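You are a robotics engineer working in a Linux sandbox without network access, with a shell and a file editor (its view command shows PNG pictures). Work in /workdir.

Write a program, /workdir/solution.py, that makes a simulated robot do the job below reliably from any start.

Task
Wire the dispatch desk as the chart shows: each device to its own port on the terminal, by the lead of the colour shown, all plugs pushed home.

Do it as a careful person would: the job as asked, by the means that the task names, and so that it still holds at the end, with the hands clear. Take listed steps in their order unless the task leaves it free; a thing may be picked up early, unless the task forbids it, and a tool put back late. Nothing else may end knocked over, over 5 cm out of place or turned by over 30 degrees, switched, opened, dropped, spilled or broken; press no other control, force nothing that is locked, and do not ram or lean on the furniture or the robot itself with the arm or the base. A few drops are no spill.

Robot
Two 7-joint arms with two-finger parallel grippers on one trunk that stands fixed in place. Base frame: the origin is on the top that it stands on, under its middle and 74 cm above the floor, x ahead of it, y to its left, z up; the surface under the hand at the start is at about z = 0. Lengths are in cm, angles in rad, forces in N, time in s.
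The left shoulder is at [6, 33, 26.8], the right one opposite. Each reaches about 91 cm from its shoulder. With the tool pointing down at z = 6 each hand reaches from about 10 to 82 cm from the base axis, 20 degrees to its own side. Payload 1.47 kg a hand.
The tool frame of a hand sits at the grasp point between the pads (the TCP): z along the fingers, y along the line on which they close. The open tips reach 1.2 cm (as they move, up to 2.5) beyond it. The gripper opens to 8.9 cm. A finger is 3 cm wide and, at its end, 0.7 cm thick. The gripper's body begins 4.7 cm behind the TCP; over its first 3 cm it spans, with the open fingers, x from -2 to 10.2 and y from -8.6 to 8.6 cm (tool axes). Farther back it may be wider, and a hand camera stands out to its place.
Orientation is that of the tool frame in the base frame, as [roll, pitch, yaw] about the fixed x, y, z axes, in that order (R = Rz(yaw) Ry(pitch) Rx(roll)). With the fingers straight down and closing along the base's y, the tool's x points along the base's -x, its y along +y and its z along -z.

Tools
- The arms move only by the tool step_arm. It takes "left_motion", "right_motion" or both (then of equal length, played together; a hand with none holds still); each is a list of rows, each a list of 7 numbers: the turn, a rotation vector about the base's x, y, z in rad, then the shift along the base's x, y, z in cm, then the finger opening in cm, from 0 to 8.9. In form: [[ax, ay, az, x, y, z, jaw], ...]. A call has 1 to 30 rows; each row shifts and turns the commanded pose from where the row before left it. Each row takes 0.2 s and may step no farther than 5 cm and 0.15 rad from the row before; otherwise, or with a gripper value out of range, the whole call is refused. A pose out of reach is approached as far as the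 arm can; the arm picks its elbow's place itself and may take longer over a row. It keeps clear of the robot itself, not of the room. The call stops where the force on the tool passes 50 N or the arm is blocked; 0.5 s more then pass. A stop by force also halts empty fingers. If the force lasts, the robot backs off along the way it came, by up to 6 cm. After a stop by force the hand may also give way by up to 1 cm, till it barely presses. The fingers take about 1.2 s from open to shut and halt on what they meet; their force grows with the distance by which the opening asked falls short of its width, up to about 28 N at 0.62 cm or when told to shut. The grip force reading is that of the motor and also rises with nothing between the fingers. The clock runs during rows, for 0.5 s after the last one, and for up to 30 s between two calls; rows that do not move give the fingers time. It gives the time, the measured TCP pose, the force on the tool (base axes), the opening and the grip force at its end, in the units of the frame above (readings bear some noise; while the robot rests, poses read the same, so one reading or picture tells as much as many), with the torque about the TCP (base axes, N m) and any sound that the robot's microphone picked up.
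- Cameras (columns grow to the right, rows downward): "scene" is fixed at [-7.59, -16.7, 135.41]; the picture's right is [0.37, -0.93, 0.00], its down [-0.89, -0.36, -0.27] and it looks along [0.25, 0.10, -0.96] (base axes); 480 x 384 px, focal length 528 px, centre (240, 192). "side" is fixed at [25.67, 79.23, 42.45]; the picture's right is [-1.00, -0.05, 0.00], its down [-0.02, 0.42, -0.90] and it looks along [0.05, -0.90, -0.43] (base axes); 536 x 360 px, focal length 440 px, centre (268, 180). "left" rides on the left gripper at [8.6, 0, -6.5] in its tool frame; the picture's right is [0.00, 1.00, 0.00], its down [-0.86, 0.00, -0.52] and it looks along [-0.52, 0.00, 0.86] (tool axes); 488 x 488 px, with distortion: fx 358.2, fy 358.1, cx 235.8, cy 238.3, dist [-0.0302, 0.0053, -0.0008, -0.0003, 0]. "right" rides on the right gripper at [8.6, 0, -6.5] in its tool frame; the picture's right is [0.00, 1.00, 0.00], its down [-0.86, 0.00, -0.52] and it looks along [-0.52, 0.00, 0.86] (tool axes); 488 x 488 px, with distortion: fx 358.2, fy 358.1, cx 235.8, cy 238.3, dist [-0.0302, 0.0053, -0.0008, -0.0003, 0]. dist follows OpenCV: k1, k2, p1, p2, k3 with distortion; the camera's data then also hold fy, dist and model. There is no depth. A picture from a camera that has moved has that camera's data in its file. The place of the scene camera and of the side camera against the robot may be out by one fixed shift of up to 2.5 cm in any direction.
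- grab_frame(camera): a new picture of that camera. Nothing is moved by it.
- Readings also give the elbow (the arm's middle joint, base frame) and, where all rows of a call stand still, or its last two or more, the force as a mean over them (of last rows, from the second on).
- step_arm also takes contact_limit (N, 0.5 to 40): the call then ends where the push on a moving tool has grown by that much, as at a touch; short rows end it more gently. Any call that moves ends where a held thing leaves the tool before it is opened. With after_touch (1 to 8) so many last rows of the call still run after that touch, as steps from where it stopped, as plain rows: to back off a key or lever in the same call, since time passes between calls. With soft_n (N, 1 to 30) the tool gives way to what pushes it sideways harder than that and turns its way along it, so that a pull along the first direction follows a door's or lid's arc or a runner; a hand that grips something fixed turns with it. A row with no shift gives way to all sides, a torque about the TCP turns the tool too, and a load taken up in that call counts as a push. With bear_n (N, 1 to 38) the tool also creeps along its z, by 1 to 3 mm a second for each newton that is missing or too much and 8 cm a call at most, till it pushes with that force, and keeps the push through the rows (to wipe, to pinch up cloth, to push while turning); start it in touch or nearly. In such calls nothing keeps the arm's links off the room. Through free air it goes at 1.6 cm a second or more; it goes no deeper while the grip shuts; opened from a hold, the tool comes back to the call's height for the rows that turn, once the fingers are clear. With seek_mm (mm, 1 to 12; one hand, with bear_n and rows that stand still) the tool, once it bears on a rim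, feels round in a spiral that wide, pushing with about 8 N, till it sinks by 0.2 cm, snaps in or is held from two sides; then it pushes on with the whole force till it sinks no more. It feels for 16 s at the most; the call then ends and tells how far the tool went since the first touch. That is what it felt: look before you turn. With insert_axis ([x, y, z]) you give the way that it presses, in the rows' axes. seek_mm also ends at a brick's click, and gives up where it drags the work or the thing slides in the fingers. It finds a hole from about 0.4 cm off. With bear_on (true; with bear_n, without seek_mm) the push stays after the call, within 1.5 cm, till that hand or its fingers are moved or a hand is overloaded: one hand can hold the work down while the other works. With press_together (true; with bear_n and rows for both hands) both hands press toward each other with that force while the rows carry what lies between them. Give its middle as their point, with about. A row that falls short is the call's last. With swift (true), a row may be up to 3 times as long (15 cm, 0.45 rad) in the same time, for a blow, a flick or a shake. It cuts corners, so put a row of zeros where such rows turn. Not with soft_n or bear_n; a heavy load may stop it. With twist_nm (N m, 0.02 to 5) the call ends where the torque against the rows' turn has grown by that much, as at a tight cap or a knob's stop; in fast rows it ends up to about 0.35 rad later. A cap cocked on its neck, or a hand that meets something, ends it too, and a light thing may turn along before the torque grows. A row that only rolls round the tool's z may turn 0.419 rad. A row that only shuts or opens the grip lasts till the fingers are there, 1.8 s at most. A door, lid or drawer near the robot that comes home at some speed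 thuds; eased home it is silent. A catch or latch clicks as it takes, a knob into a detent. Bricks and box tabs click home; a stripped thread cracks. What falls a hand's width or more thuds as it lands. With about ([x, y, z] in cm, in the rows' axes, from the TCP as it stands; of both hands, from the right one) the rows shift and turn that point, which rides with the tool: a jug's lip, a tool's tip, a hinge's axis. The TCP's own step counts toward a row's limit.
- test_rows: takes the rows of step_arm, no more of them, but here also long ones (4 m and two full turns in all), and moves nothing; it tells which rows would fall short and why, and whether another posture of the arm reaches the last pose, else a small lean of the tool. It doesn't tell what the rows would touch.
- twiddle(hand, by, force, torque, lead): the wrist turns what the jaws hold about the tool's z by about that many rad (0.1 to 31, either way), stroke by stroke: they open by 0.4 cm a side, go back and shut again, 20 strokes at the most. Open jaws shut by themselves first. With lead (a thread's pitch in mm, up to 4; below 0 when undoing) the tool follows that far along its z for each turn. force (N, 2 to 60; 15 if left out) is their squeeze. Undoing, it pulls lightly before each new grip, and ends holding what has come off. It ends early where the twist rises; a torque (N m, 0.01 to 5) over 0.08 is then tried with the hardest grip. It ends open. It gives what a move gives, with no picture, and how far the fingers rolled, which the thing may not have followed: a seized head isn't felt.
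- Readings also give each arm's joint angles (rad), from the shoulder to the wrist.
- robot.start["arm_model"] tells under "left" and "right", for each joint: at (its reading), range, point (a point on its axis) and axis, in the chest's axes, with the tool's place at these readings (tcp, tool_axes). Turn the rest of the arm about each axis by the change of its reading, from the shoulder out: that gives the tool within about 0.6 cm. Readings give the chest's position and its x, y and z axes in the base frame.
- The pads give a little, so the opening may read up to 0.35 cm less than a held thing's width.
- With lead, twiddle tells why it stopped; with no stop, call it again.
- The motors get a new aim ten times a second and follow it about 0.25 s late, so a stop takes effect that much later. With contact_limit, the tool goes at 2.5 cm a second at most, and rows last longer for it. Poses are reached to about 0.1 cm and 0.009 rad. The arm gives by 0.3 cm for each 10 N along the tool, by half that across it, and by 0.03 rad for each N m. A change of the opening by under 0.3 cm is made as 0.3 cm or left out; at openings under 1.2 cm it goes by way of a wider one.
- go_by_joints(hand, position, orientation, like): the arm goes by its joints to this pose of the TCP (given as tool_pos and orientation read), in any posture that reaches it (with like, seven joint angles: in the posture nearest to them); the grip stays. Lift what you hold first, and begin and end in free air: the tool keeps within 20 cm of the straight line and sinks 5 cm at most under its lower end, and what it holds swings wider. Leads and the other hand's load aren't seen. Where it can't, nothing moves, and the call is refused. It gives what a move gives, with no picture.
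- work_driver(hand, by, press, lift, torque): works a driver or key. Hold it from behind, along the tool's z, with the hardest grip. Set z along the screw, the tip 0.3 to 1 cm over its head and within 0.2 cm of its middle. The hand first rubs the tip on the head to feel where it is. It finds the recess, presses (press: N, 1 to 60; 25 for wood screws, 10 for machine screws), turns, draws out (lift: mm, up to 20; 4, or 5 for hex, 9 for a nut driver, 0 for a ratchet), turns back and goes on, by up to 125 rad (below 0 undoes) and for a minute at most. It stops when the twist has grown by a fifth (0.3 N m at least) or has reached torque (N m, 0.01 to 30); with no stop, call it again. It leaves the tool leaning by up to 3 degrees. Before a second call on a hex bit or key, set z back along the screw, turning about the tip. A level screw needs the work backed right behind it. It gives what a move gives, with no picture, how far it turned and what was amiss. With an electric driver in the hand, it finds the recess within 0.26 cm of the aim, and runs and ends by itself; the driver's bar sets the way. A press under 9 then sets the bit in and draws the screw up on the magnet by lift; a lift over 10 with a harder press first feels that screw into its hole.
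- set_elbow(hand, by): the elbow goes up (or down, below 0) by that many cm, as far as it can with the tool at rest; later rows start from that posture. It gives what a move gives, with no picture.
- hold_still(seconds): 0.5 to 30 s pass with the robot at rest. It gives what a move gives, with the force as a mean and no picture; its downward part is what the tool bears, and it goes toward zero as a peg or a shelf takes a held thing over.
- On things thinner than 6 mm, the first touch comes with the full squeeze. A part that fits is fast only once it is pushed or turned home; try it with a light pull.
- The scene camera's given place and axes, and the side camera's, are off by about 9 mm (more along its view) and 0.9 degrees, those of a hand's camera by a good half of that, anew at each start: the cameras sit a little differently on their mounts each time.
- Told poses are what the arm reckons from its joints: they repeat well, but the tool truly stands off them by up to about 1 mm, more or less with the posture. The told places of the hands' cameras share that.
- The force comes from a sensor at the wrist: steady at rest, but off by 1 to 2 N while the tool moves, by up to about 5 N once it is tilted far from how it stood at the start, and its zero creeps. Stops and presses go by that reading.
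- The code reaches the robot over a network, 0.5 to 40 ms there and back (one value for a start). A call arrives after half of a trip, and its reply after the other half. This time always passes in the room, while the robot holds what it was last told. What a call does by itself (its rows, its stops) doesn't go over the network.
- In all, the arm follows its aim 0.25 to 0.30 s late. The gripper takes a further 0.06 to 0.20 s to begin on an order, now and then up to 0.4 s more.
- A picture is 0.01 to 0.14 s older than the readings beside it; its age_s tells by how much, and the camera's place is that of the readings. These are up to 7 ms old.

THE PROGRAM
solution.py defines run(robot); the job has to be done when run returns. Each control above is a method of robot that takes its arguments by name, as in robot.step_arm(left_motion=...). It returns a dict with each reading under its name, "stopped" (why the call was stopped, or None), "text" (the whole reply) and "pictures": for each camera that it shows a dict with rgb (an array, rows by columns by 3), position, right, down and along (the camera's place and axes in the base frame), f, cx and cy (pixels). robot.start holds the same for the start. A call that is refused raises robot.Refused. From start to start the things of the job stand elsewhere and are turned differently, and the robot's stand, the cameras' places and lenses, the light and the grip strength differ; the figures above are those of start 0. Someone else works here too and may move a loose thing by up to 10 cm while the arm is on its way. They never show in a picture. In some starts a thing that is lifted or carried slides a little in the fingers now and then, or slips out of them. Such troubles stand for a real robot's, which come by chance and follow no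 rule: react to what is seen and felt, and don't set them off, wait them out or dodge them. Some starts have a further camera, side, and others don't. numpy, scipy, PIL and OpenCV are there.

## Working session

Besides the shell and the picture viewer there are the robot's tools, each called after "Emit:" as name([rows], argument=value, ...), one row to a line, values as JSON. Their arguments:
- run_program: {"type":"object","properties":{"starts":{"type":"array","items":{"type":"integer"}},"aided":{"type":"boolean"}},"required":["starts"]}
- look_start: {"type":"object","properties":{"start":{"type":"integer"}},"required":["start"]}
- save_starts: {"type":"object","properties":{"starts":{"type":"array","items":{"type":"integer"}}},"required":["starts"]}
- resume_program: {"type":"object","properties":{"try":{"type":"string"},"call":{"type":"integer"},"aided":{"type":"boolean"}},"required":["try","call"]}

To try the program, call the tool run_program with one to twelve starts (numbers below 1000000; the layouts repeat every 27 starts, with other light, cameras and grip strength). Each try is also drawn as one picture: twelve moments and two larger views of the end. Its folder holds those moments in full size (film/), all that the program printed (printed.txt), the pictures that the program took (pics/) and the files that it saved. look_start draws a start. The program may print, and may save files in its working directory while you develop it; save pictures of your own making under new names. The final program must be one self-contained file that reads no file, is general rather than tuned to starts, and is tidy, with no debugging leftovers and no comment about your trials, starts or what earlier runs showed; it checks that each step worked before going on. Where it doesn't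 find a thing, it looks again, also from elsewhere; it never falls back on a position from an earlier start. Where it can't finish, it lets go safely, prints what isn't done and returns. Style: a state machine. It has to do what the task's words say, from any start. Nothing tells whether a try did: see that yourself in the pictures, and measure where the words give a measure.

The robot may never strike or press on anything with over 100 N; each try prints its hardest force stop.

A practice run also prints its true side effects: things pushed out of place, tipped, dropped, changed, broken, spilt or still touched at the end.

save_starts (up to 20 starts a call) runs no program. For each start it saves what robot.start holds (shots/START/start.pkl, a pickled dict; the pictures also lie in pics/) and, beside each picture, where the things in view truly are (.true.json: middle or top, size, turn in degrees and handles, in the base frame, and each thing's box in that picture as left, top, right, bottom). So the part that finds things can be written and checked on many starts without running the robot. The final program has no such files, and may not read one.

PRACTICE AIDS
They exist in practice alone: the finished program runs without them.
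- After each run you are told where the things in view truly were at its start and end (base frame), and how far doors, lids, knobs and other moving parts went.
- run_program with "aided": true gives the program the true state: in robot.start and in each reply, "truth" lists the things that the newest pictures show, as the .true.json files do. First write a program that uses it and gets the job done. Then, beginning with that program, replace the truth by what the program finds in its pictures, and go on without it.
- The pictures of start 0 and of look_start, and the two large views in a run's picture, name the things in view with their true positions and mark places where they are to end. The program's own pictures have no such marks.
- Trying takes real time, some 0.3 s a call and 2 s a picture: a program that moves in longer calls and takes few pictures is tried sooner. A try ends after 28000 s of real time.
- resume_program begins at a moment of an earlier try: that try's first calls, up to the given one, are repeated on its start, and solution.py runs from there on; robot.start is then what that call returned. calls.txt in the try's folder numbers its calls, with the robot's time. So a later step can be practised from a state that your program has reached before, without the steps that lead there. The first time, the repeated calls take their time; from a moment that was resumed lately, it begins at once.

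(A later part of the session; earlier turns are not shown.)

Emit:
run_program(starts=[61,62,63,64,65,66,67,68,69,71,78,97])

```text
start 61: the program ran to its end; ended at 789 s after 439 calls; force stops 0; side effects: none; picture: runs/042_start61/film.png
truly, at the start (base frame, cm): blue lead middle [30.4, -14.0, 0.3]; blue plug middle [29.1, 9.4, 0.8], turned 3.0 degrees; blue plug middle [31.6, -37.4, 0.8], turned -177.0 degrees; green lead middle [31.2, -42.2, 0.3]; green plug middle [28.4, -24.5, 0.8], turned 9.0 degrees; green plug middle [34.0, -60.0, 0.8], turned -171.0 degrees; red lead middle [13.9, 1.1, 0.6]; red plug middle [10.2, 18.5, 0.8], turned 11.0 degrees; red plug middle [21.3, -15.1, 0.9], turned -141.0 degrees; white lead middle [18.0, -25.6, 0.3]; white plug middle [17.1, -6.2, 0.8], turned 3.0 degrees; white plug middle [19.0, -45.1, 0.8], turned -177.0 degrees; yellow lead middle [22.4, 8.0, 0.3]; yellow plug middle [19.9, 27.4, 0.8], turned 7.0 degrees; yellow plug middle [24.9, -11.5, 0.8], turned -173.0 degrees; wiring chart middle [63.5, -13.7, 13.3], turned -91.0 degrees
truly, at the end (base frame, cm): blue lead middle [27.6, 6.8, 1.4]; blue plug middle [37.4, 21.5, 3.4], turned -89.0 degrees; blue plug middle [37.4, -8.4, 3.4], turned -90.0 degrees; green lead middle [28.1, 1.8, 1.7]; green plug middle [37.4, 7.0, 3.4], turned -90.0 degrees; green plug middle [37.4, -4.8, 3.4], turned -89.0 degrees; red lead middle [28.7, -19.6, 1.6]; red plug middle [37.4, -12.0, 3.3], turned -90.0 degrees; red plug middle [37.4, -29.0, 3.4], turned -91.0 degrees; white lead middle [28.9, -26.8, 1.8]; white plug middle [37.4, -15.6, 3.5], turned -90.0 degrees; white plug middle [37.5, -39.0, 3.4], turned -90.0 degrees; yellow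 lead middle [31.5, -34.2, 2.3]; yellow plug middle [37.6, -19.2, 3.4], turned -90.0 degrees; yellow plug middle [37.6, -49.4, 3.4], turned -92.0 degrees
All plugs are home.
wpL16 ypR bIL bIR gIL gIR yIR yIL rIR rIL !nosnap !check>press !press>check wIR wIL clock 789 real 2383

start 62: the program ran to its end; ended at 1354 s after 754 calls; force stops 0; side effects: none; picture: runs/042_start62/film.png
truly, at the start (base frame, cm): blue lead middle [34.7, -10.7, 0.3]; blue plug middle [35.0, 12.6, 0.8], turned -2.0 degrees; blue plug middle [34.5, -34.1, 0.8], turned 174.0 degrees; green lead middle [33.1, -23.2, 0.3]; green plug middle [34.7, -5.4, 0.8], turned -8.0 degrees; green plug middle [32.5, -41.1, 0.8], turned 177.0 degrees; red lead middle [30.8, 24.1, 0.3]; red plug middle [36.0, 41.3, 0.8], turned -17.0 degrees; red plug middle [25.4, 7.0, 0.8], turned 163.0 degrees; white lead middle [20.5, -24.2, 0.3]; white plug middle [24.7, -5.2, 0.8], turned -12.0 degrees; white plug middle [16.4, -43.2, 0.8], turned 168.0 degrees; yellow lead middle [19.5, 24.5, 0.3]; yellow plug middle [19.3, 44.1, 0.8], turned 1.0 degrees; yellow plug middle [19.7, 4.9, 0.8], turned -179.0 degrees; wiring chart middle [63.8, -0.7, 13.3], turned -87.0 degrees
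truly, at the end (base frame, cm): blue lead middle [27.6, 16.9, 1.4]; blue plug middle [37.4, 31.5, 3.4], turned -90.0 degrees; blue plug middle [37.4, 1.6, 3.4], turned -90.0 degrees; green lead middle [28.1, 12.1, 1.8]; green plug middle [37.4, 17.1, 3.4], turned -92.0 degrees; green plug middle [37.4, 5.2, 3.5], turned -89.0 degrees; red lead middle [28.6, -9.6, 1.7]; red plug middle [37.4, -1.9, 3.4], turned -92.0 degrees; red plug middle [37.4, -19.0, 3.4], turned -91.0 degrees; white lead middle [28.8, -17.0, 1.5]; white plug middle [37.5, -5.6, 3.4], turned -90.0 degrees; white plug middle [37.5, -29.0, 3.4], turned -90.0 degrees; yellow lead middle [31.4, -24.3, 2.8]; yellow plug middle [37.6, -9.2, 3.4], turned -90.0 degrees; yellow plug middle [37.7, -39.5, 3.4], turned -90.0 degrees
All plugs are home.
gcR wpR16 bpL22 bcR rpL22 bcR !plan>plan rpL !plan>plan !plan>plan bIL bIR wpR16 rpL !plan>plan gpR16 gIL gIR wIL !plan>plan wpR16 wcR wIR yIR rcR rIR ypL16 rIL yIL clock 1354 real 4161

start 63: the program ran to its end; ended at 882 s after 528 calls; force stops 0; side effects: none; picture: runs/042_start63/film.png
truly, at the start (base frame, cm): blue lead middle [31.7, 20.9, 0.3]; blue plug middle [30.5, 44.3, 0.8], turned 3.0 degrees; blue plug middle [33.1, -2.6, 0.8], turned -177.0 degrees; green lead middle [11.8, -0.2, 0.3]; green plug middle [13.4, 17.7, 0.8], turned -5.0 degrees; green plug middle [10.2, -18.1, 0.8], turned 175.0 degrees; red lead middle [33.7, 37.3, 0.3]; red plug middle [33.7, 55.2, 0.8], turned 0.0 degrees; red plug middle [33.7, 19.3, 0.8], turned -179.0 degrees; white lead middle [30.6, -10.4, 0.3]; white plug middle [26.2, 8.6, 0.8], turned 13.0 degrees; white plug middle [34.9, -29.4, 0.8], turned -167.0 degrees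; yellow lead middle [18.3, 46.7, 0.3]; yellow plug middle [18.7, 66.3, 0.8], turned -1.0 degrees; yellow plug middle [17.9, 27.0, 0.8], turned 179.0 degrees; wiring chart middle [62.8, 16.3, 13.3], turned -94.0 degrees
truly, at the end (base frame, cm): blue lead middle [27.6, 36.9, 1.5]; blue plug middle [37.4, 51.5, 3.4], turned -89.0 degrees; blue plug middle [37.4, 21.7, 3.5], turned -91.0 degrees; green lead middle [28.1, 32.0, 1.9]; green plug middle [37.4, 37.0, 3.4], turned -90.0 degrees; green plug middle [37.4, 25.2, 3.5], turned -90.0 degrees; red lead middle [28.7, 10.4, 1.8]; red plug middle [37.4, 18.0, 3.4], turned -90.0 degrees; red plug middle [37.4, 1.0, 3.4], turned -90.0 degrees; white lead middle [28.9, 3.1, 1.5]; white plug middle [37.5, 14.4, 3.4], turned -89.0 degrees; white plug middle [37.5, -9.0, 3.4], turned -90.0 degrees; yellow lead middle [31.3, -4.2, 2.8]; yellow plug middle [37.6, 10.8, 3.4], turned -90.0 degrees; yellow plug middle [37.5, -19.4, 3.4], turned -92.0 degrees
All plugs are home.
bpR16 wIL ypL22 rpL16 wIR rIR rIL bIL !plan>plan ypR16 yIR yIL bIR !nosnap !check>press !press>check gIL gIL !check>press !press>check clock 882 real 2498

start 64: the program ran to its end; ended at 727 s after 418 calls; force stops 1, the hardest at 50 N; side effects: none; picture: runs/042_start64/film.png
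truly, at the start (base frame, cm): blue lead middle [29.2, 3.5, 0.3]; blue plug middle [27.5, 26.9, 0.8], turned 4.0 degrees; blue plug middle [30.9, -19.9, 0.8], turned -176.0 degrees; green lead middle [17.8, -27.3, 0.3]; green plug middle [17.4, -9.4, 0.8], turned 1.0 degrees; green plug middle [18.2, -45.3, 0.8], turned -179.0 degrees; red lead middle [14.5, 14.2, 0.3]; red plug middle [15.7, 32.1, 0.8], turned -4.0 degrees; red plug middle [13.3, -3.8, 0.8], turned 176.0 degrees; white lead middle [28.2, -24.7, 0.3]; white plug middle [24.0, -5.7, 0.8], turned 12.0 degrees; white plug middle [32.4, -43.7, 0.8], turned -168.0 degrees; yellow lead middle [22.4, 24.1, 0.3]; yellow plug middle [25.0, 43.6, 0.8], turned -8.0 degrees; yellow plug middle [19.7, 4.7, 0.8], turned 172.0 degrees; wiring chart middle [62.9, 0.6, 13.3], turned -85.0 degrees
truly, at the end (base frame, cm): blue lead middle [27.5, 16.9, 1.4]; blue plug middle [37.4, 31.5, 3.4], turned -88.0 degrees; blue plug middle [37.4, 1.7, 3.5], turned -92.0 degrees; green lead middle [28.1, 12.1, 1.8]; green plug middle [37.4, 17.1, 3.4], turned -91.0 degrees; green plug middle [37.4, 5.2, 3.4], turned -90.0 degrees; red lead middle [28.6, -9.8, 1.9]; red plug middle [37.4, -2.0, 3.4], turned -90.0 degrees; red plug middle [37.4, -19.0, 3.4], turned -90.0 degrees; white lead middle [28.9, -16.8, 1.5]; white plug middle [37.5, -5.6, 3.4], turned -90.0 degrees; white plug middle [37.5, -29.0, 3.4], turned -90.0 degrees; yellow lead middle [31.4, -24.2, 2.7]; yellow plug middle [37.7, -9.2, 3.4], turned -90.0 degrees; yellow plug middle [37.6, -39.4, 3.4], turned -91.0 degrees
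All plugs are home.
bIL bIR wIL wIL !nosnap !check>press !press>check yIR yIL rIR rIL !plan>plan gpL16 gIL gIR clock 727 real 2177

start 65: the program ran to its end; ended at 1199 s after 704 calls; force stops 0; side effects: none; picture: runs/042_start65/film.png
truly, at the start (base frame, cm): blue lead middle [33.5, -14.2, 0.3]; blue plug middle [35.3, 9.2, 0.8], turned -4.0 degrees; blue plug middle [31.7, -37.5, 0.8], turned 176.0 degrees; green lead middle [24.1, -35.8, 0.3]; green plug middle [20.8, -18.2, 0.8], turned 11.0 degrees; green plug middle [27.3, -53.5, 0.8], turned -169.0 degrees; red lead middle [29.1, 24.3, 0.3]; red plug middle [31.6, 42.1, 0.8], turned -8.0 degrees; red plug middle [26.6, 6.5, 0.8], turned 172.0 degrees; white lead middle [15.7, -18.9, 0.3]; white plug middle [12.7, 0.3, 0.8], turned 9.0 degrees; white plug middle [18.7, -38.2, 0.8], turned -171.0 degrees; yellow lead middle [19.2, 26.8, 0.3]; yellow plug middle [23.8, 45.9, 0.8], turned -14.0 degrees; yellow plug middle [14.6, 7.7, 0.8], turned 166.0 degrees; wiring chart middle [62.5, -1.8, 13.3], turned -92.0 degrees
truly, at the end (base frame, cm): blue lead middle [27.6, 17.0, 1.4]; blue plug middle [37.4, 31.5, 3.4], turned -89.0 degrees; blue plug middle [37.4, 1.7, 3.4], turned -92.0 degrees; green lead middle [28.1, 12.2, 1.7]; green plug middle [37.4, 17.1, 3.4], turned -92.0 degrees; green plug middle [37.4, 5.2, 3.4], turned -90.0 degrees; red lead middle [28.7, -9.5, 1.6]; red plug middle [37.4, -1.9, 3.4], turned -92.0 degrees; red plug middle [37.4, -19.0, 3.4], turned -91.0 degrees; white lead middle [28.9, -16.7, 1.7]; white plug middle [37.4, -5.5, 3.4], turned -92.0 degrees; white plug middle [37.5, -29.0, 3.4], turned -90.0 degrees; yellow lead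 middle [31.4, -24.3, 2.8]; yellow plug middle [37.6, -9.2, 3.5], turned -90.0 degrees; yellow plug middle [37.6, -39.5, 3.4], turned -90.0 degrees
All plugs are home.
wpL16 !plan>plan gpR ycL bpL28 bcR bcR rIR rIL wIR wIL !plan>plan !plan>plan ypL16 bIL !grip>release bcR bIL bcL bIL gIL gpR gIL yIR yIR !grip>release yIR !grip>release yIL clock 1199 real 3502

start 66: the program ran to its end; ended at 804 s after 467 calls; force stops 0; side effects: none; picture: runs/042_start66/film.png
truly, at the start (base frame, cm): blue lead middle [32.6, -7.6, 0.3]; blue plug middle [32.3, 15.9, 0.8], turned 1.0 degrees; blue plug middle [32.9, -31.0, 0.8], turned -179.0 degrees; green lead middle [18.6, -20.0, 0.3]; green plug middle [16.5, -2.2, 0.8], turned 7.0 degrees; green plug middle [20.7, -37.9, 0.8], turned -173.0 degrees; red lead middle [18.2, 10.9, 0.8]; red plug middle [14.2, 28.4, 0.8], turned 10.0 degrees; red plug middle [20.7, -6.9, 0.8], turned -170.0 degrees; white lead middle [30.9, -25.1, 0.3]; white plug middle [33.9, -5.9, 0.8], turned -9.0 degrees; white plug middle [27.8, -44.3, 0.8], turned 171.0 degrees; yellow lead middle [22.8, 25.5, 0.3]; yellow plug middle [26.1, 44.9, 0.8], turned -10.0 degrees; yellow plug middle [19.6, 6.1, 0.8], turned 170.0 degrees; wiring chart middle [64.0, -4.7, 13.3], turned -87.0 degrees
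truly, at the end (base frame, cm): blue lead middle [27.5, 16.6, 1.4]; blue plug middle [37.4, 31.4, 3.4], turned -88.0 degrees; blue plug middle [37.4, 1.6, 3.4], turned -90.0 degrees; green lead middle [28.1, 12.1, 1.8]; green plug middle [37.4, 17.0, 3.4], turned -90.0 degrees; green plug middle [37.4, 5.2, 3.4], turned -90.0 degrees; red lead middle [29.0, -11.4, 2.2]; red plug middle [37.4, -2.0, 3.5], turned -90.0 degrees; red plug middle [37.4, -19.0, 3.4], turned -89.0 degrees; white lead middle [28.9, -16.9, 1.6]; white plug middle [37.4, -5.6, 3.4], turned -89.0 degrees; white plug middle [37.4, -29.0, 3.5], turned -90.0 degrees; yellow lead middle [31.4, -24.2, 3.0]; yellow plug middle [37.7, -9.2, 3.4], turned -90.0 degrees; yellow plug middle [37.6, -39.4, 3.4], turned -91.0 degrees
All plugs are home.
wpR16 wcR bIL bIR wIL wIR rIR rcR rIL yIR yIL !plan>plan gpL gIL gIR clock 804 real 2343

start 67: the program ran to its end; ended at 986 s after 569 calls; force stops 0; side effects: none; picture: runs/042_start67/film.png
truly, at the start (base frame, cm): blue lead middle [32.2, 7.8, 0.3]; blue plug middle [31.3, 31.0, 0.8], turned 3.0 degrees; blue plug middle [33.8, -15.5, 0.8], turned -176.0 degrees; green lead middle [17.6, -27.3, 0.3]; green plug middle [21.1, -9.7, 0.8], turned -11.0 degrees; green plug middle [14.1, -44.9, 0.8], turned 169.0 degrees; red lead middle [26.1, 27.2, 0.4]; red plug middle [28.1, 44.9, 0.8], turned -7.0 degrees; red plug middle [24.5, 9.3, 0.8], turned 174.0 degrees; white lead middle [32.6, -16.7, 0.3]; white plug middle [31.7, 2.7, 0.8], turned 3.0 degrees; white plug middle [33.9, -36.1, 0.8], turned -177.0 degrees; yellow lead middle [27.8, 30.0, 0.4]; yellow plug middle [23.2, 48.9, 0.8], turned 7.0 degrees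; yellow plug middle [34.7, 11.7, 0.8], turned -159.0 degrees; wiring chart middle [62.9, -1.6, 13.3], turned -92.0 degrees
truly, at the end (base frame, cm): blue lead middle [27.5, 16.7, 1.5]; blue plug middle [37.4, 31.5, 3.4], turned -89.0 degrees; blue plug middle [37.4, 1.6, 3.4], turned -90.0 degrees; green lead middle [28.1, 11.9, 1.8]; green plug middle [37.4, 17.0, 3.4], turned -90.0 degrees; green plug middle [37.4, 5.2, 3.5], turned -90.0 degrees; red lead middle [28.6, -9.5, 1.7]; red plug middle [37.4, -1.9, 3.4], turned -92.0 degrees; red plug middle [37.4, -18.9, 3.4], turned -91.0 degrees; white lead middle [29.0, -16.7, 1.5]; white plug middle [37.4, -5.5, 3.4], turned -92.0 degrees; white plug middle [37.5, -29.0, 3.4], turned -90.0 degrees; yellow lead middle [31.4, -24.3, 2.8]; yellow plug middle [37.7, -9.2, 3.4], turned -90.0 degrees; yellow plug middle [37.7, -39.4, 3.4], turned -91.0 degrees
All plugs are home.
wcR ypR22 rpR rcL bIL wpR bIR wIR wIL ypR rpR16 gIR !stop gIL gIR rIR rIL yIR yIL clock 986 real 2854

start 68: the program ran to its end; ended at 817 s after 469 calls; force stops 0; side effects: none; picture: runs/042_start68/film.png
truly, at the start (base frame, cm): blue lead middle [33.4, -11.0, 0.3]; blue plug middle [30.7, 12.3, 0.8], turned 7.0 degrees; blue plug middle [36.1, -34.3, 0.8], turned -173.0 degrees; green lead middle [15.8, -24.1, 0.3]; green plug middle [10.9, -6.8, 0.8], turned 16.0 degrees; green plug middle [20.7, -41.4, 0.8], turned -164.0 degrees; red lead middle [29.8, 18.3, 0.3]; red plug middle [25.4, 35.7, 0.8], turned 14.0 degrees; red plug middle [34.1, 0.9, 0.8], turned -166.0 degrees; white lead middle [22.1, -15.2, 0.3]; white plug middle [15.5, 3.1, 0.8], turned 20.0 degrees; white plug middle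 [28.6, -33.5, 0.8], turned -160.0 degrees; yellow lead middle [18.5, 16.8, 0.3]; yellow plug middle [15.6, 36.2, 0.8], turned 9.0 degrees; yellow plug middle [21.5, -2.6, 0.8], turned -171.0 degrees; wiring chart middle [64.5, -3.6, 13.3], turned -89.0 degrees
truly, at the end (base frame, cm): blue lead middle [27.5, 16.6, 1.4]; blue plug middle [37.4, 31.4, 3.4], turned -87.0 degrees; blue plug middle [37.4, 1.6, 3.4], turned -90.0 degrees; green lead middle [28.1, 12.1, 1.9]; green plug middle [37.4, 17.1, 3.4], turned -91.0 degrees; green plug middle [37.4, 5.2, 3.5], turned -90.0 degrees; red lead middle [28.6, -9.7, 1.7]; red plug middle [37.4, -2.0, 3.4], turned -90.0 degrees; red plug middle [37.4, -19.0, 3.4], turned -91.0 degrees; white lead middle [30.7, -16.5, 1.5]; white plug middle [37.4, -5.6, 3.5], turned -90.0 degrees; white plug middle [37.5, -29.0, 3.4], turned -90.0 degrees; yellow lead middle [31.4, -24.3, 2.7]; yellow plug middle [37.6, -9.2, 3.5], turned -89.0 degrees; yellow plug middle [37.5, -39.4, 3.4], turned -91.0 degrees
All plugs are home.
rpR22 rpR bIL bIR wIR !plan>plan wcL gpR16 wIL yIR rIR rIL yIR gIL gIR clock 817 real 2502

start 69: the program ran to its end; ended at 891 s after 521 calls; force stops 0; side effects: none; picture: runs/042_start69/film.png
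truly, at the start (base frame, cm): blue lead middle [31.1, -5.8, 0.3]; blue plug middle [30.7, 17.7, 0.8], turned 1.0 degrees; blue plug middle [31.5, -29.2, 0.8], turned -179.0 degrees; green lead middle [16.5, -25.0, 0.4]; green plug middle [11.5, -7.8, 0.8], turned 16.0 degrees; green plug middle [21.3, -42.3, 0.8], turned -166.0 degrees; red lead middle [16.7, 7.1, 0.3]; red plug middle [16.5, 25.0, 0.8], turned 1.0 degrees; red plug middle [17.0, -10.9, 0.8], turned -179.0 degrees; white lead middle [21.2, -25.7, 0.3]; white plug middle [26.8, -7.0, 0.8], turned -17.0 degrees; white plug middle [15.7, -44.3, 0.8], turned 163.0 degrees; yellow lead middle [30.1, 24.1, 0.3]; yellow plug middle [26.9, 43.5, 0.8], turned 9.0 degrees; yellow plug middle [33.4, 4.7, 0.8], turned -171.0 degrees; wiring chart middle [62.9, -5.9, 13.3], turned -88.0 degrees
truly, at the end (base frame, cm): blue lead middle [27.5, 11.9, 1.5]; blue plug middle [37.4, 26.5, 3.4], turned -88.0 degrees; blue plug middle [37.3, -3.3, 3.4], turned -92.0 degrees; green lead middle [28.1, 6.8, 1.8]; green plug middle [37.4, 12.1, 3.4], turned -91.0 degrees; green plug middle [37.4, 0.2, 3.5], turned -90.0 degrees; red lead middle [28.5, -15.2, 1.9]; red plug middle [37.4, -7.0, 3.5], turned -89.0 degrees; red plug middle [37.4, -24.0, 3.4], turned -90.0 degrees; white lead middle [29.1, -21.4, 1.6]; white plug middle [37.5, -10.6, 3.4], turned -89.0 degrees; white plug middle [37.5, -34.0, 3.4], turned -91.0 degrees; yellow lead middle [31.4, -29.3, 2.8]; yellow plug middle [37.7, -14.2, 3.4], turned -90.0 degrees; yellow plug middle [37.7, -44.5, 3.4], turned -90.0 degrees
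All plugs are home.
ypR16 wpR16 gpR16 ypL bIL bIR gIR gIR wIR !plan>plan !plan>plan wcR wIR rIR rcR rIR yIR yIL clock 891 real 2617

start 71: the program ran to its end; ended at 1030 s after 598 calls; force stops 0; side effects: none; picture: runs/042_start71/film.png
truly, at the start (base frame, cm): blue lead middle [30.4, -6.0, 0.3]; blue plug middle [32.1, 17.4, 0.8], turned -4.0 degrees; blue plug middle [28.6, -29.4, 0.8], turned 176.0 degrees; green lead middle [31.8, -36.9, 0.3]; green plug middle [34.1, -19.1, 0.8], turned -7.0 degrees; green plug middle [29.5, -54.7, 0.8], turned 173.0 degrees; red lead middle [31.7, 16.0, 0.5]; red plug middle [32.6, 33.9, 0.8], turned 1.0 degrees; red plug middle [33.5, -2.0, 0.8], turned -179.0 degrees; white lead middle [20.9, -18.0, 0.3]; white plug middle [27.0, 0.5, 0.8], turned -18.0 degrees; white plug middle [14.8, -36.5, 0.8], turned 162.0 degrees; yellow lead middle [19.9, 13.2, 0.3]; yellow plug middle [22.0, 32.7, 0.8], turned -6.0 degrees; yellow plug middle [17.9, -6.4, 0.8], turned 174.0 degrees; wiring chart middle [62.8, -3.0, 13.3], turned -90.0 degrees
truly, at the end (base frame, cm): blue lead middle [27.4, 17.1, 1.3]; blue plug middle [37.4, 31.4, 3.4], turned -87.0 degrees; blue plug middle [37.4, 1.7, 3.4], turned -93.0 degrees; green lead middle [28.4, 8.8, 1.7]; green plug middle [37.4, 16.9, 3.4], turned -86.0 degrees; green plug middle [37.4, 5.2, 3.4], turned -89.0 degrees; red lead middle [28.5, -10.3, 1.7]; red plug middle [37.4, -2.0, 3.5], turned -90.0 degrees; red plug middle [37.4, -19.1, 3.4], turned -89.0 degrees; white lead middle [28.9, -16.8, 1.7]; white plug middle [37.4, -5.6, 3.4], turned -90.0 degrees; white plug middle [37.4, -29.0, 3.4], turned -90.0 degrees; yellow lead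 middle [31.6, -24.3, 2.3]; yellow plug middle [37.6, -9.2, 3.4], turned -90.0 degrees; yellow plug middle [37.6, -39.5, 3.4], turned -90.0 degrees
All plugs are home.
wpL16 rpL16 gpR22 bpR16 !carry>release bIL bIR rpL !carry>release gIR !stop gIL gIR yIR yIL wIR wIL rIR rIL !grip>release rcR rcR rIR clock 1030 real 3139

start 78: the program ran to its end; ended at 809 s after 463 calls; force stops 0; side effects: none; picture: runs/042_start78/film.png
truly, at the start (base frame, cm): blue lead middle [32.5, 0.1, 0.3]; blue plug middle [30.4, 23.5, 0.8], turned 5.0 degrees; blue plug middle [34.7, -23.2, 0.8], turned -175.0 degrees; green lead middle [16.3, -14.5, 0.3]; green plug middle [16.6, 3.4, 0.8], turned -1.0 degrees; green plug middle [16.1, -32.5, 0.8], turned 179.0 degrees; red lead middle [21.7, 13.7, 0.8]; red plug middle [23.0, 31.7, 0.8], turned -3.0 degrees; red plug middle [21.1, -4.1, 0.8], turned 177.0 degrees; white lead middle [30.4, -20.4, 0.3]; white plug middle [27.1, -1.2, 0.8], turned 10.0 degrees; white plug middle [33.6, -39.6, 0.8], turned -170.0 degrees; yellow lead middle [24.6, 22.3, 0.3]; yellow plug middle [27.3, 41.7, 0.8], turned -8.0 degrees; yellow plug middle [21.8, 2.8, 0.8], turned 172.0 degrees; wiring chart middle [63.3, -3.0, 13.3], turned -94.0 degrees
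truly, at the end (base frame, cm): blue lead middle [27.5, 16.7, 1.4]; blue plug middle [37.4, 31.4, 3.4], turned -88.0 degrees; blue plug middle [37.4, 1.7, 3.4], turned -91.0 degrees; green lead middle [28.1, 12.1, 1.7]; green plug middle [37.4, 17.1, 3.4], turned -91.0 degrees; green plug middle [37.4, 5.2, 3.4], turned -90.0 degrees; red lead middle [28.7, -10.3, 2.2]; red plug middle [37.4, -2.0, 3.4], turned -90.0 degrees; red plug middle [37.4, -19.0, 3.4], turned -91.0 degrees; white lead middle [28.9, -16.8, 1.6]; white plug middle [37.5, -5.6, 3.4], turned -90.0 degrees; white plug middle [37.5, -29.0, 3.5], turned -90.0 degrees; yellow lead middle [31.5, -24.1, 2.9]; yellow plug middle [37.6, -9.1, 3.5], turned -92.0 degrees; yellow plug middle [37.7, -39.4, 3.4], turned -91.0 degrees
All plugs are home.
wpR16 ypL28 bIL bIR wIL wIL yIR rcR gIL rpL22 !grip>release gIR yIL rIR rIL clock 809 real 2450

start 97: the program ran to its end; ended at 1278 s after 744 calls; force stops 1, the hardest at 50 N; side effects: none; picture: runs/042_start97/film.png
truly, at the start (base frame, cm): blue lead middle [32.8, -2.6, 0.3]; blue plug middle [35.9, 20.6, 0.8], turned -8.0 degrees; blue plug middle [29.7, -25.9, 0.8], turned 172.0 degrees; green lead middle [16.0, -15.5, 0.3]; green plug middle [10.2, 1.4, 0.8], turned 19.0 degrees; green plug middle [21.7, -32.6, 0.8], turned -161.0 degrees; red lead middle [36.0, 26.4, 0.5]; red plug middle [41.6, 43.5, 0.8], turned -14.0 degrees; red plug middle [32.7, 8.6, 1.0], turned 167.0 degrees; white lead middle [35.8, -20.7, 0.3]; white plug middle [36.1, -1.3, 0.8], turned -1.0 degrees; white plug middle [35.6, -40.2, 0.8], turned 179.0 degrees; yellow lead middle [29.2, 13.3, 0.3]; yellow plug middle [35.1,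 32.0, 0.8], turned -18.0 degrees; yellow plug middle [23.2, -5.4, 0.8], turned 162.0 degrees; wiring chart middle [62.8, -1.2, 13.3], turned -87.0 degrees
truly, at the end (base frame, cm): blue lead middle [27.9, 15.4, 1.6]; blue plug middle [37.4, 31.4, 3.4], turned 92.0 degrees; blue plug middle [37.4, 1.6, 3.4], turned 92.0 degrees; green lead middle [28.4, 10.4, 1.5]; green plug middle [37.4, 17.0, 3.4], turned -91.0 degrees; green plug middle [37.4, 5.2, 3.4], turned -90.0 degrees; red lead middle [28.7, -9.7, 1.6]; red plug middle [37.4, -2.0, 3.4], turned -89.0 degrees; red plug middle [37.4, -18.9, 3.4], turned -92.0 degrees; white lead middle [28.9, -17.9, 1.6]; white plug middle [37.5, -5.6, 3.4], turned -90.0 degrees; white plug middle [37.5, -29.0, 3.4], turned -90.0 degrees; yellow lead middle [31.5, -24.3, 2.7]; yellow plug middle [37.7, -9.2, 3.4], turned -90.0 degrees; yellow plug middle [37.6, -39.5, 3.4], turned -90.0 degrees
All plugs are home.
gpL22 rpL16 wpR28 bpR bcR wpL16 bcR wIR wcR bpL22 bpR16 rIR rIL ycR wIL bcR yIR gIL gcR yIL gIR !plan>plan !plan>plan bpR16 bIL bIR clock 1278 real 4236
```

View /workdir/runs/042_start97/film.png

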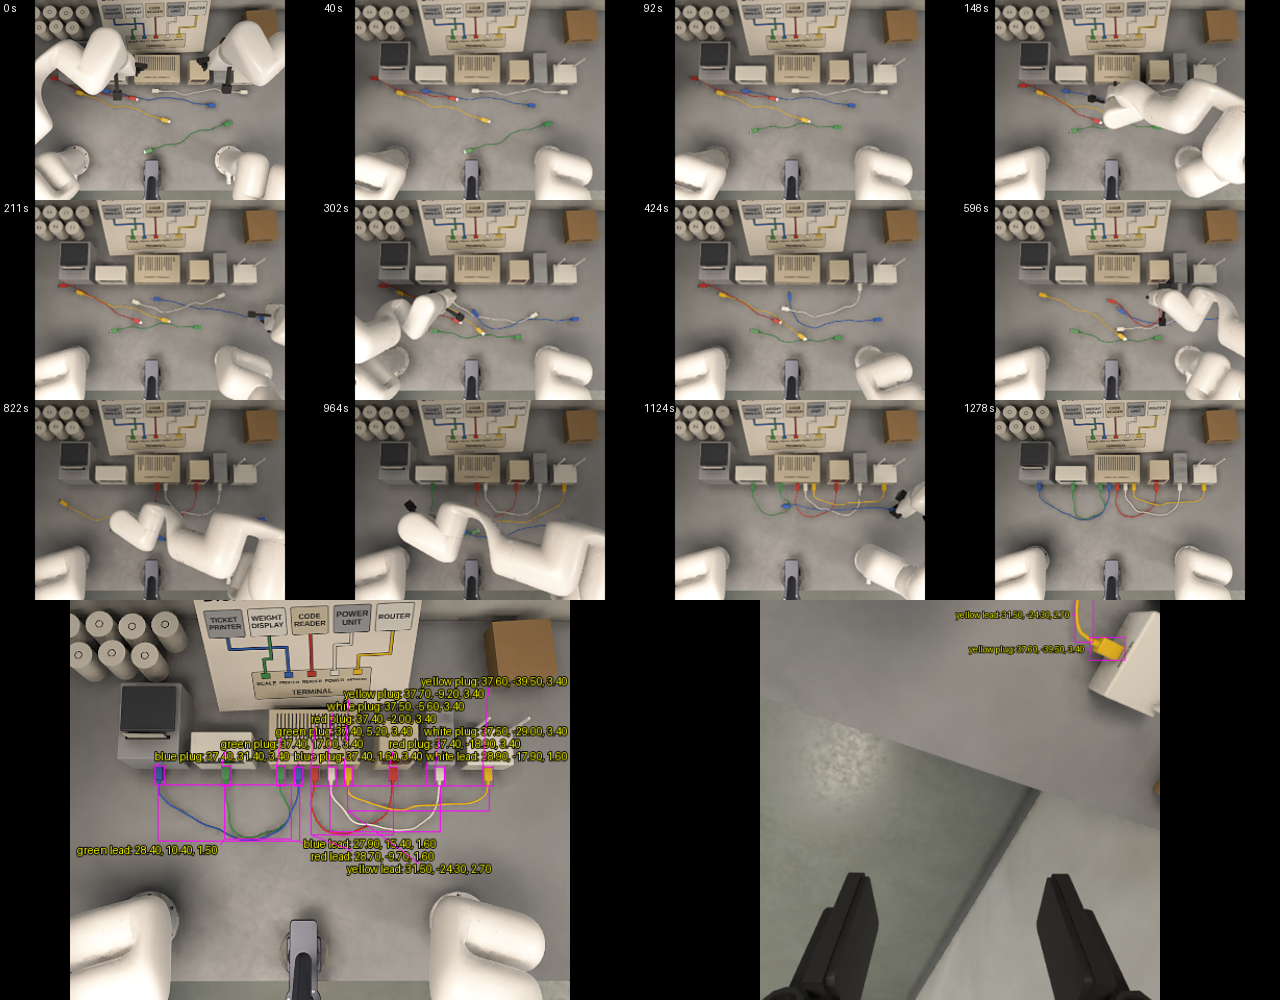

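```bash
cd /workdir; grep -l "leant\|Traceback" runs/042_*/log.txt; for r in runs/042_*; do echo $r $(grep -c "out of reach" $r/log.txt) $(grep -c "thud" $r/log.txt) $(grep -c "'heard: pop" $r/log.txt); done; cat dev/fails.py | head -30
```

```text
runs/042_start61 0 0 0
runs/042_start62 0 0 0
runs/042_start63 0 0 0
runs/042_start64 1 0 0
runs/042_start65 3 0 0
runs/042_start66 0 0 0
runs/042_start67 3 0 0
runs/042_start68 0 0 0
runs/042_start69 0 0 0
runs/042_start71 3 0 0
runs/042_start78 0 0 0
runs/042_start97 0 0 0
"""fails.py runprefix kind: log excerpts of moves in which a state ended unexpectedly"""
import sys,glob,re
kind=sys.argv[2]
def clean(l):
    l=re.sub(r' q\[[^]]*\]','',l); l=re.sub(r"\{'contact_limit': ([0-9.]+)\}",r'CL\1',l); l=re.sub(r"\{'hand'.*?\]\}",'',l); l=re.sub(r", 'insert_axis.*?\}",'}',l)
    l=re.sub(r'stopped in row (\d+) \(\w+ hand\): ',r'STOP\1 ',l); l=re.sub(r'the force on the tool changed by.*','touch',l); l=re.sub(r' +\(\d+s\)$','',l); l=re.sub(r' clock \d.*','',l); l=re.sub(r'#\d+ \[[0-9.]+\] ','',l)
    return l.strip()[:int(sys.argv[3]) if len(sys.argv)>3 else 170]
for f in sorted(glob.glob(f'/workdir/runs/{sys.argv[1]}*/log.txt')):
    for blk in open(f).read().split('   MOVE ')[1:]:
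        states=re.findall(r'^== (\w+)',blk,re.M); seq=' '.join(states)
        if re.search(kind,seq):
            lines=blk.split('\n== look')[0].split('\n')
            print('##',f.split('/')[-2],clean(lines[0]))
            for l in lines[1:]:
                if l.startswith('== release'): 
                    if 'press' not in kind: break
                if 'pic p' in l: print('  ',l.strip()[4:]); continue
                if l.startswith('==') or "['stopped in row" in l: continue
                print('  ',clean(l))
```

```bash
cd /workdir; python3 dev/fails.py 042 'grip release' 150 | grep -v "stops so far"; grep -h -B3 "out of reach" runs/042_*/log.txt | grep -v "stops so far" | sed -e "s/{'hand.*//" | cut -c1-200
```

```text
## 042_start65 15 bIL cost 2.04 way [[19.0, -4.0, 53.0], [30.0, 6.0, 53.0], [30.0, 48.0, 32.0], [34.0, 32.0, 0.0]] style {'lean': 0.21, 'back': 0.6, 'floor': 0.45} l
   l [18.66, -4.64, 10.16] h53.4 l12.2 r0.1 F[0.8, 0.1, 0.1] w2.59
   p098_left_approach
   fit blue q0.98 [19.33 -3.65  0.86] d [0.07 0.03 0.14] [ 0.37 -0.17 -0.75]
   l [18.69, -4.58, 4.41] h52.4 l12.2 r0.1 F[0.7, -0.1, 0.5] w2.59 CL4 STOP14 touch
   ["STOP14 touch
## 042_start65 24 yIR cost -0.65 way [[19.0, -9.0, 99.0], [24.0, -9.0, 66.0], [29.0, -9.0, 33.0], [34.0, -9.0, 0.0]] style {'lean': 0.21, 'back': 0.6, 'floor': 0.1} 
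   r [19.1, -10.32, 9.83] h98.8 l12.1 r-0.0 F[-0.8, 0.4, 0.0] w2.59
   p166_right_approach
   fit yellow q1.00 [19.08 -9.25  0.86] d [ 0.01 -0.1   0.08] [-0.88  5.35  1.74]
   r [19.11, -10.16, 4.86] h99.9 l11.8 r0.1 F[-0.8, 0.3, 0.1] w2.59 CL4
   ['right hand out of reach, approached as far as the arm can: row 12 (row 12: joint 7 at its end (1 is at the shoulder); short by 0.6 cm and 0.017 rad)
## 042_start65 25 yIR cost 1.29 way [[19.0, -9.0, 98.0], [24.0, -9.0, 66.0], [29.0, -9.0, 33.0], [34.0, -9.0, 0.0]] style {'lean': 0.21, 'back': 0.6, 'floor': 0.1} l
   r [19.1, -10.28, 9.8] h98.5 l12.1 r-0.1 F[-1.2, 0.3, 0.1] w2.56
   p173_right_approach
   fit yellow q0.98 [19.05 -9.25  0.85] d [-0.02 -0.08 -0.01] [0.84 5.34 2.43]
   r [19.1, -10.14, 5.73] h100.1 l11.8 r0.4 F[-0.8, 0.6, 0.0] w2.56 CL4
   ['right hand out of reach, approached as far as the arm can: row 10 (row 10: joint 7 at its end (1 is at the shoulder); short by 0.5 cm and 0.017 rad)
## 042_start71 16 rIL cost 1.24 way [[28.0, 4.0, 87.0], [30.0, 2.0, 58.0], [31.0, -0.0, 29.0], [33.0, -2.0, 0.0]] style {'lean': 0.21, 'back': 0.6, 'floor': 0.45} li
   l [27.49, 2.8, 10.15] h87.5 l12.2 r-0.0 F[-0.1, -0.7, 0.3] w2.55
   p131_left_approach
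   fit red q0.29 [27.81  4.01  1.14] d [ 0.26 -0.22  0.04] [0.71 1.3  3.53]
   fit red q0.78 [27.77  3.85  1.19] d [ 0.09 -0.25 -0.03] [20.7  -4.09 -4.69]
   fit red q0.95 [27.76  3.71  1.35] d [-0.06 -0.15 -0.11] [ 6.86  5.67 -3.54]
   l [27.69, 2.69, 3.97] h81.3 l12.2 r0.0 F[-0.4, -0.8, 1.4] w2.55 CL4 STOP15 touch
   ["STOP15 touch
## 042_start78 10 rpL22 cost -1.01 way [[22.0, 22.0, 78.0], [22.0, 39.0, 78.0]] style {'roll': 0.38, 'floor': 0.1} lift 2.0
   l [22.59, 21.98, 10.08] h78.0 l-0.1 r22.0 F[0.1, -0.1, 0.3] w2.58
   p086_left_approach
   fit red q0.90 [21.55 22.13  0.83] d [-0.11  0.17 -0.  ] [-0.35 -1.87  0.93]
   l [22.5, 21.89, 3.33] h78.9 l-0.1 r22.0 F[-0.6, 0.2, 1.8] w2.58 CL4 STOP18 touch
   ["STOP18 touch
   l [22.38, 21.94, 3.47] h78.9 l-0.1 r22.0 F[-0.1, -0.3, 0.0] w2.58
   l [22.67, 21.81, 3.82] h78.9 l-0.2 r21.9 F[1.7, 0.3, 9.7] w0.0
   l [22.65, 21.81, 3.81] h78.9 l-0.3 r21.9 F[1.3, 0.0, 9.8] w0.0
   #142 [251.7] l [36.39, -29.02, 12.85] h-0.5 l1.6 r1.3 F[0.1, 0.5, -0.2] w2.41 q[0.8, 1.0, 0.6, 0.9, -0.6, 1.4, -1.8]   (2s)
== check
   #143 [253.1] l [36.32, -28.92, 22.44] h-0.7 l1.4 r1.2 F[0.1, 0.8, 0.2] w2.41 q[1.0, 1.1, 0.6, 0.4, -0.5, 1.7, -1.9]   (2s)
        ['left hand out of reach, approached as far as the arm can: row 3 (row 3: the arm is stretched; short by 2.6 cm and 0.0 rad)']
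--
   #184 [317.4] r [12.94, -13.79, 4.38] h-98.5 l0.1 r-0.1 F[-0.3, -0.5, 0.4] w0.35 q[1.0, -0.6, 0.4, 3.2, 0.4, 0.6, -0.4] {'contact_limit': 6}  (30s)
== put_down
   #185 [318.6] r [12.9, -13.71, 3.88] h-98.5 l-0.0 r-0.1 F[-0.7, -0.7, 0.5] w0.35 q[1.0, -0.6, 0.4, 3.2, 0.4, 0.5, -0.5] {'contact_limit': 4}  (7s)
        ["right hand out of reach, approached as far as the arm can: row 3 (row 3: the arm would meet the robot's body; short by 0.3 cm and 0.0 rad)"]
--
   fit yellow q1.00 [19.08 -9.25  0.86] d [ 0.01 -0.1   0.08] [-0.88  5.35  1.74]
== grip
   #623 [1096.4] r [19.11, -10.16, 4.86] h99.9 l11.8 r0.1 F[-0.8, 0.3, 0.1] w2.59 q[2.0, -1.6, -1.5, 3.0, -1.6, 1.4, -3.1] {'contact_limit': 4}  (5s)
        ['right hand out of reach, approached as far as the arm can: row 12 (row 12: joint 7 at its end (1 is at the shoulder); short by 0.6 cm and 0.017 rad)']
--
   fit yellow q0.98 [19.05 -9.25  0.85] d [-0.02 -0.08 -0.01] [0.84 5.34 2.43]
== grip
   #644 [1121.6] r [19.1, -10.14, 5.73] h100.1 l11.8 r0.4 F[-0.8, 0.6, 0.0] w2.56 q[2.0, -1.7, -1.5, 3.0, -1.5, 1.5, -3.1] {'contact_limit': 4}  (5s)
        ['right hand out of reach, approached as far as the arm can: row 10 (row 10: joint 7 at its end (1 is at the shoulder); short by 0.5 cm and 0.017 rad)']
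--
   #349 [587.4] r [24.91, -1.2, 7.73] h50.5 l11.9 r0.1 F[-0.2, -0.1, 0.0] w1.72 q[2.3, -0.6, -1.4, 2.7, -1.1, 0.6, -2.2] {'contact_limit': 6}  (35s)
   #350 [594.0] r [30.4, 12.38, 7.79] h13.5 l12.3 r0.1 F[-0.3, -0.2, 0.0] w1.72 q[3.1, -1.1, -1.7, 2.1, -1.4, 1.3, -1.4] {'contact_limit': 6}  (40s)
   #351 [595.0] r [30.55, 12.56, 7.78] h12.5 l12.0 r0.2 F[-0.3, -0.2, -0.1] w1.72 q[3.1, -1.3, -1.6, 2.1, -1.5, 1.5, -1.4] {'contact_limit': 6}  (5s)
        ['right hand out of reach, approached as far as the arm can: row 2 (row 2: joint 1 at its end (1 is at the shoulder); short by 0.5 cm and 0.017 rad)']
   #352 [595.8] r [30.43, 12.48, 7.76] h12.5 l12.0 r0.2 F[-0.3, 0.0, -0.1] w1.72 q[3.1, -1.3, -1.6, 2.1, -1.5, 1.5, -1.4]   (3s)
== put_down
   #353 [596.9] r [29.82, 12.45, 7.75] h12.1 l12.1 r0.2 F[0.0, -0.2, 0.0] w1.72 q[3.1, -1.2, -1.6, 2.1, -1.5, 1.4, -1.4] {'contact_limit': 6}  (5s)
        ['right hand out of reach, approached as far as the arm can: row 2 (row 2: joint 1 at its end (1 is at the shoulder); short by 0.4 cm and 0.0 rad)']
   #354 [598.0] r [29.93, 12.32, 7.39] h12.1 l12.1 r0.2 F[-0.5, 0.1, 0.2] w1.72 q[3.1, -1.2, -1.6, 2.1, -1.5, 1.4, -1.4] {'contact_limit': 4}  (5s)
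        ['right hand out of reach, approached as far as the arm can: row 3 (row 3: joint 1 at its end (1 is at the shoulder); short by 0.5 cm and 0.0 rad)']
--
   #241 [420.7] r [27.22, -4.59, 7.75] h41.3 l11.9 r-0.1 F[0.2, 0.3, 0.0] w1.67 q[2.2, -0.6, -1.3, 2.7, -1.2, 0.7, -2.1] {'contact_limit': 6}  (27s)
   #242 [427.3] r [30.56, 9.78, 7.77] h13.9 l11.8 r-0.1 F[0.5, 0.2, -0.1] w1.71 q[3.1, -0.7, -1.9, 2.2, -1.1, 0.9, -1.5] {'contact_limit': 6}  (28s)
   #243 [429.0] r [31.36, 12.38, 7.8] h8.2 l12.1 r0.3 F[0.3, 0.4, -0.2] w1.71 q[3.1, -1.3, -1.5, 2.0, -1.6, 1.5, -1.3] {'contact_limit': 6}  (7s)
        ['right hand out of reach, approached as far as the arm can: row 6 (row 6: joint 1 at its end (1 is at the shoulder); short by 0.3 cm and 0.0 rad)']
   #244 [429.8] r [31.55, 12.41, 7.75] h8.2 l12.1 r0.1 F[0.3, 0.4, 0.0] w1.71 q[3.1, -1.3, -1.6, 2.0, -1.6, 1.5, -1.3]   (3s)
== put_down
   #245 [430.7] r [31.04, 12.35, 7.84] h8.2 l12.1 r0.1 F[0.3, 0.2, 0.2] w1.71 q[3.1, -1.3, -1.6, 2.0, -1.6, 1.5, -1.3] {'contact_limit': 6}  (3s)
        ['right hand out of reach, approached as far as the arm can: row 2 (row 2: joint 1 at its end (1 is at the shoulder); short by 0.6 cm and 0.0 rad)']
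   #246 [432.7] r [31.32, 12.27, 5.32] h7.8 l11.7 r0.4 F[-0.1, 0.3, -0.1] w1.71 q[3.1, -1.4, -1.6, 2.0, -1.6, 1.5, -1.3] {'contact_limit': 4}  (7s)
        ['right hand out of reach, approached as far as the arm can: row 7 (row 7: joint 1 at its end (1 is at the shoulder); short by 0.6 cm and 0.0 rad)']
```

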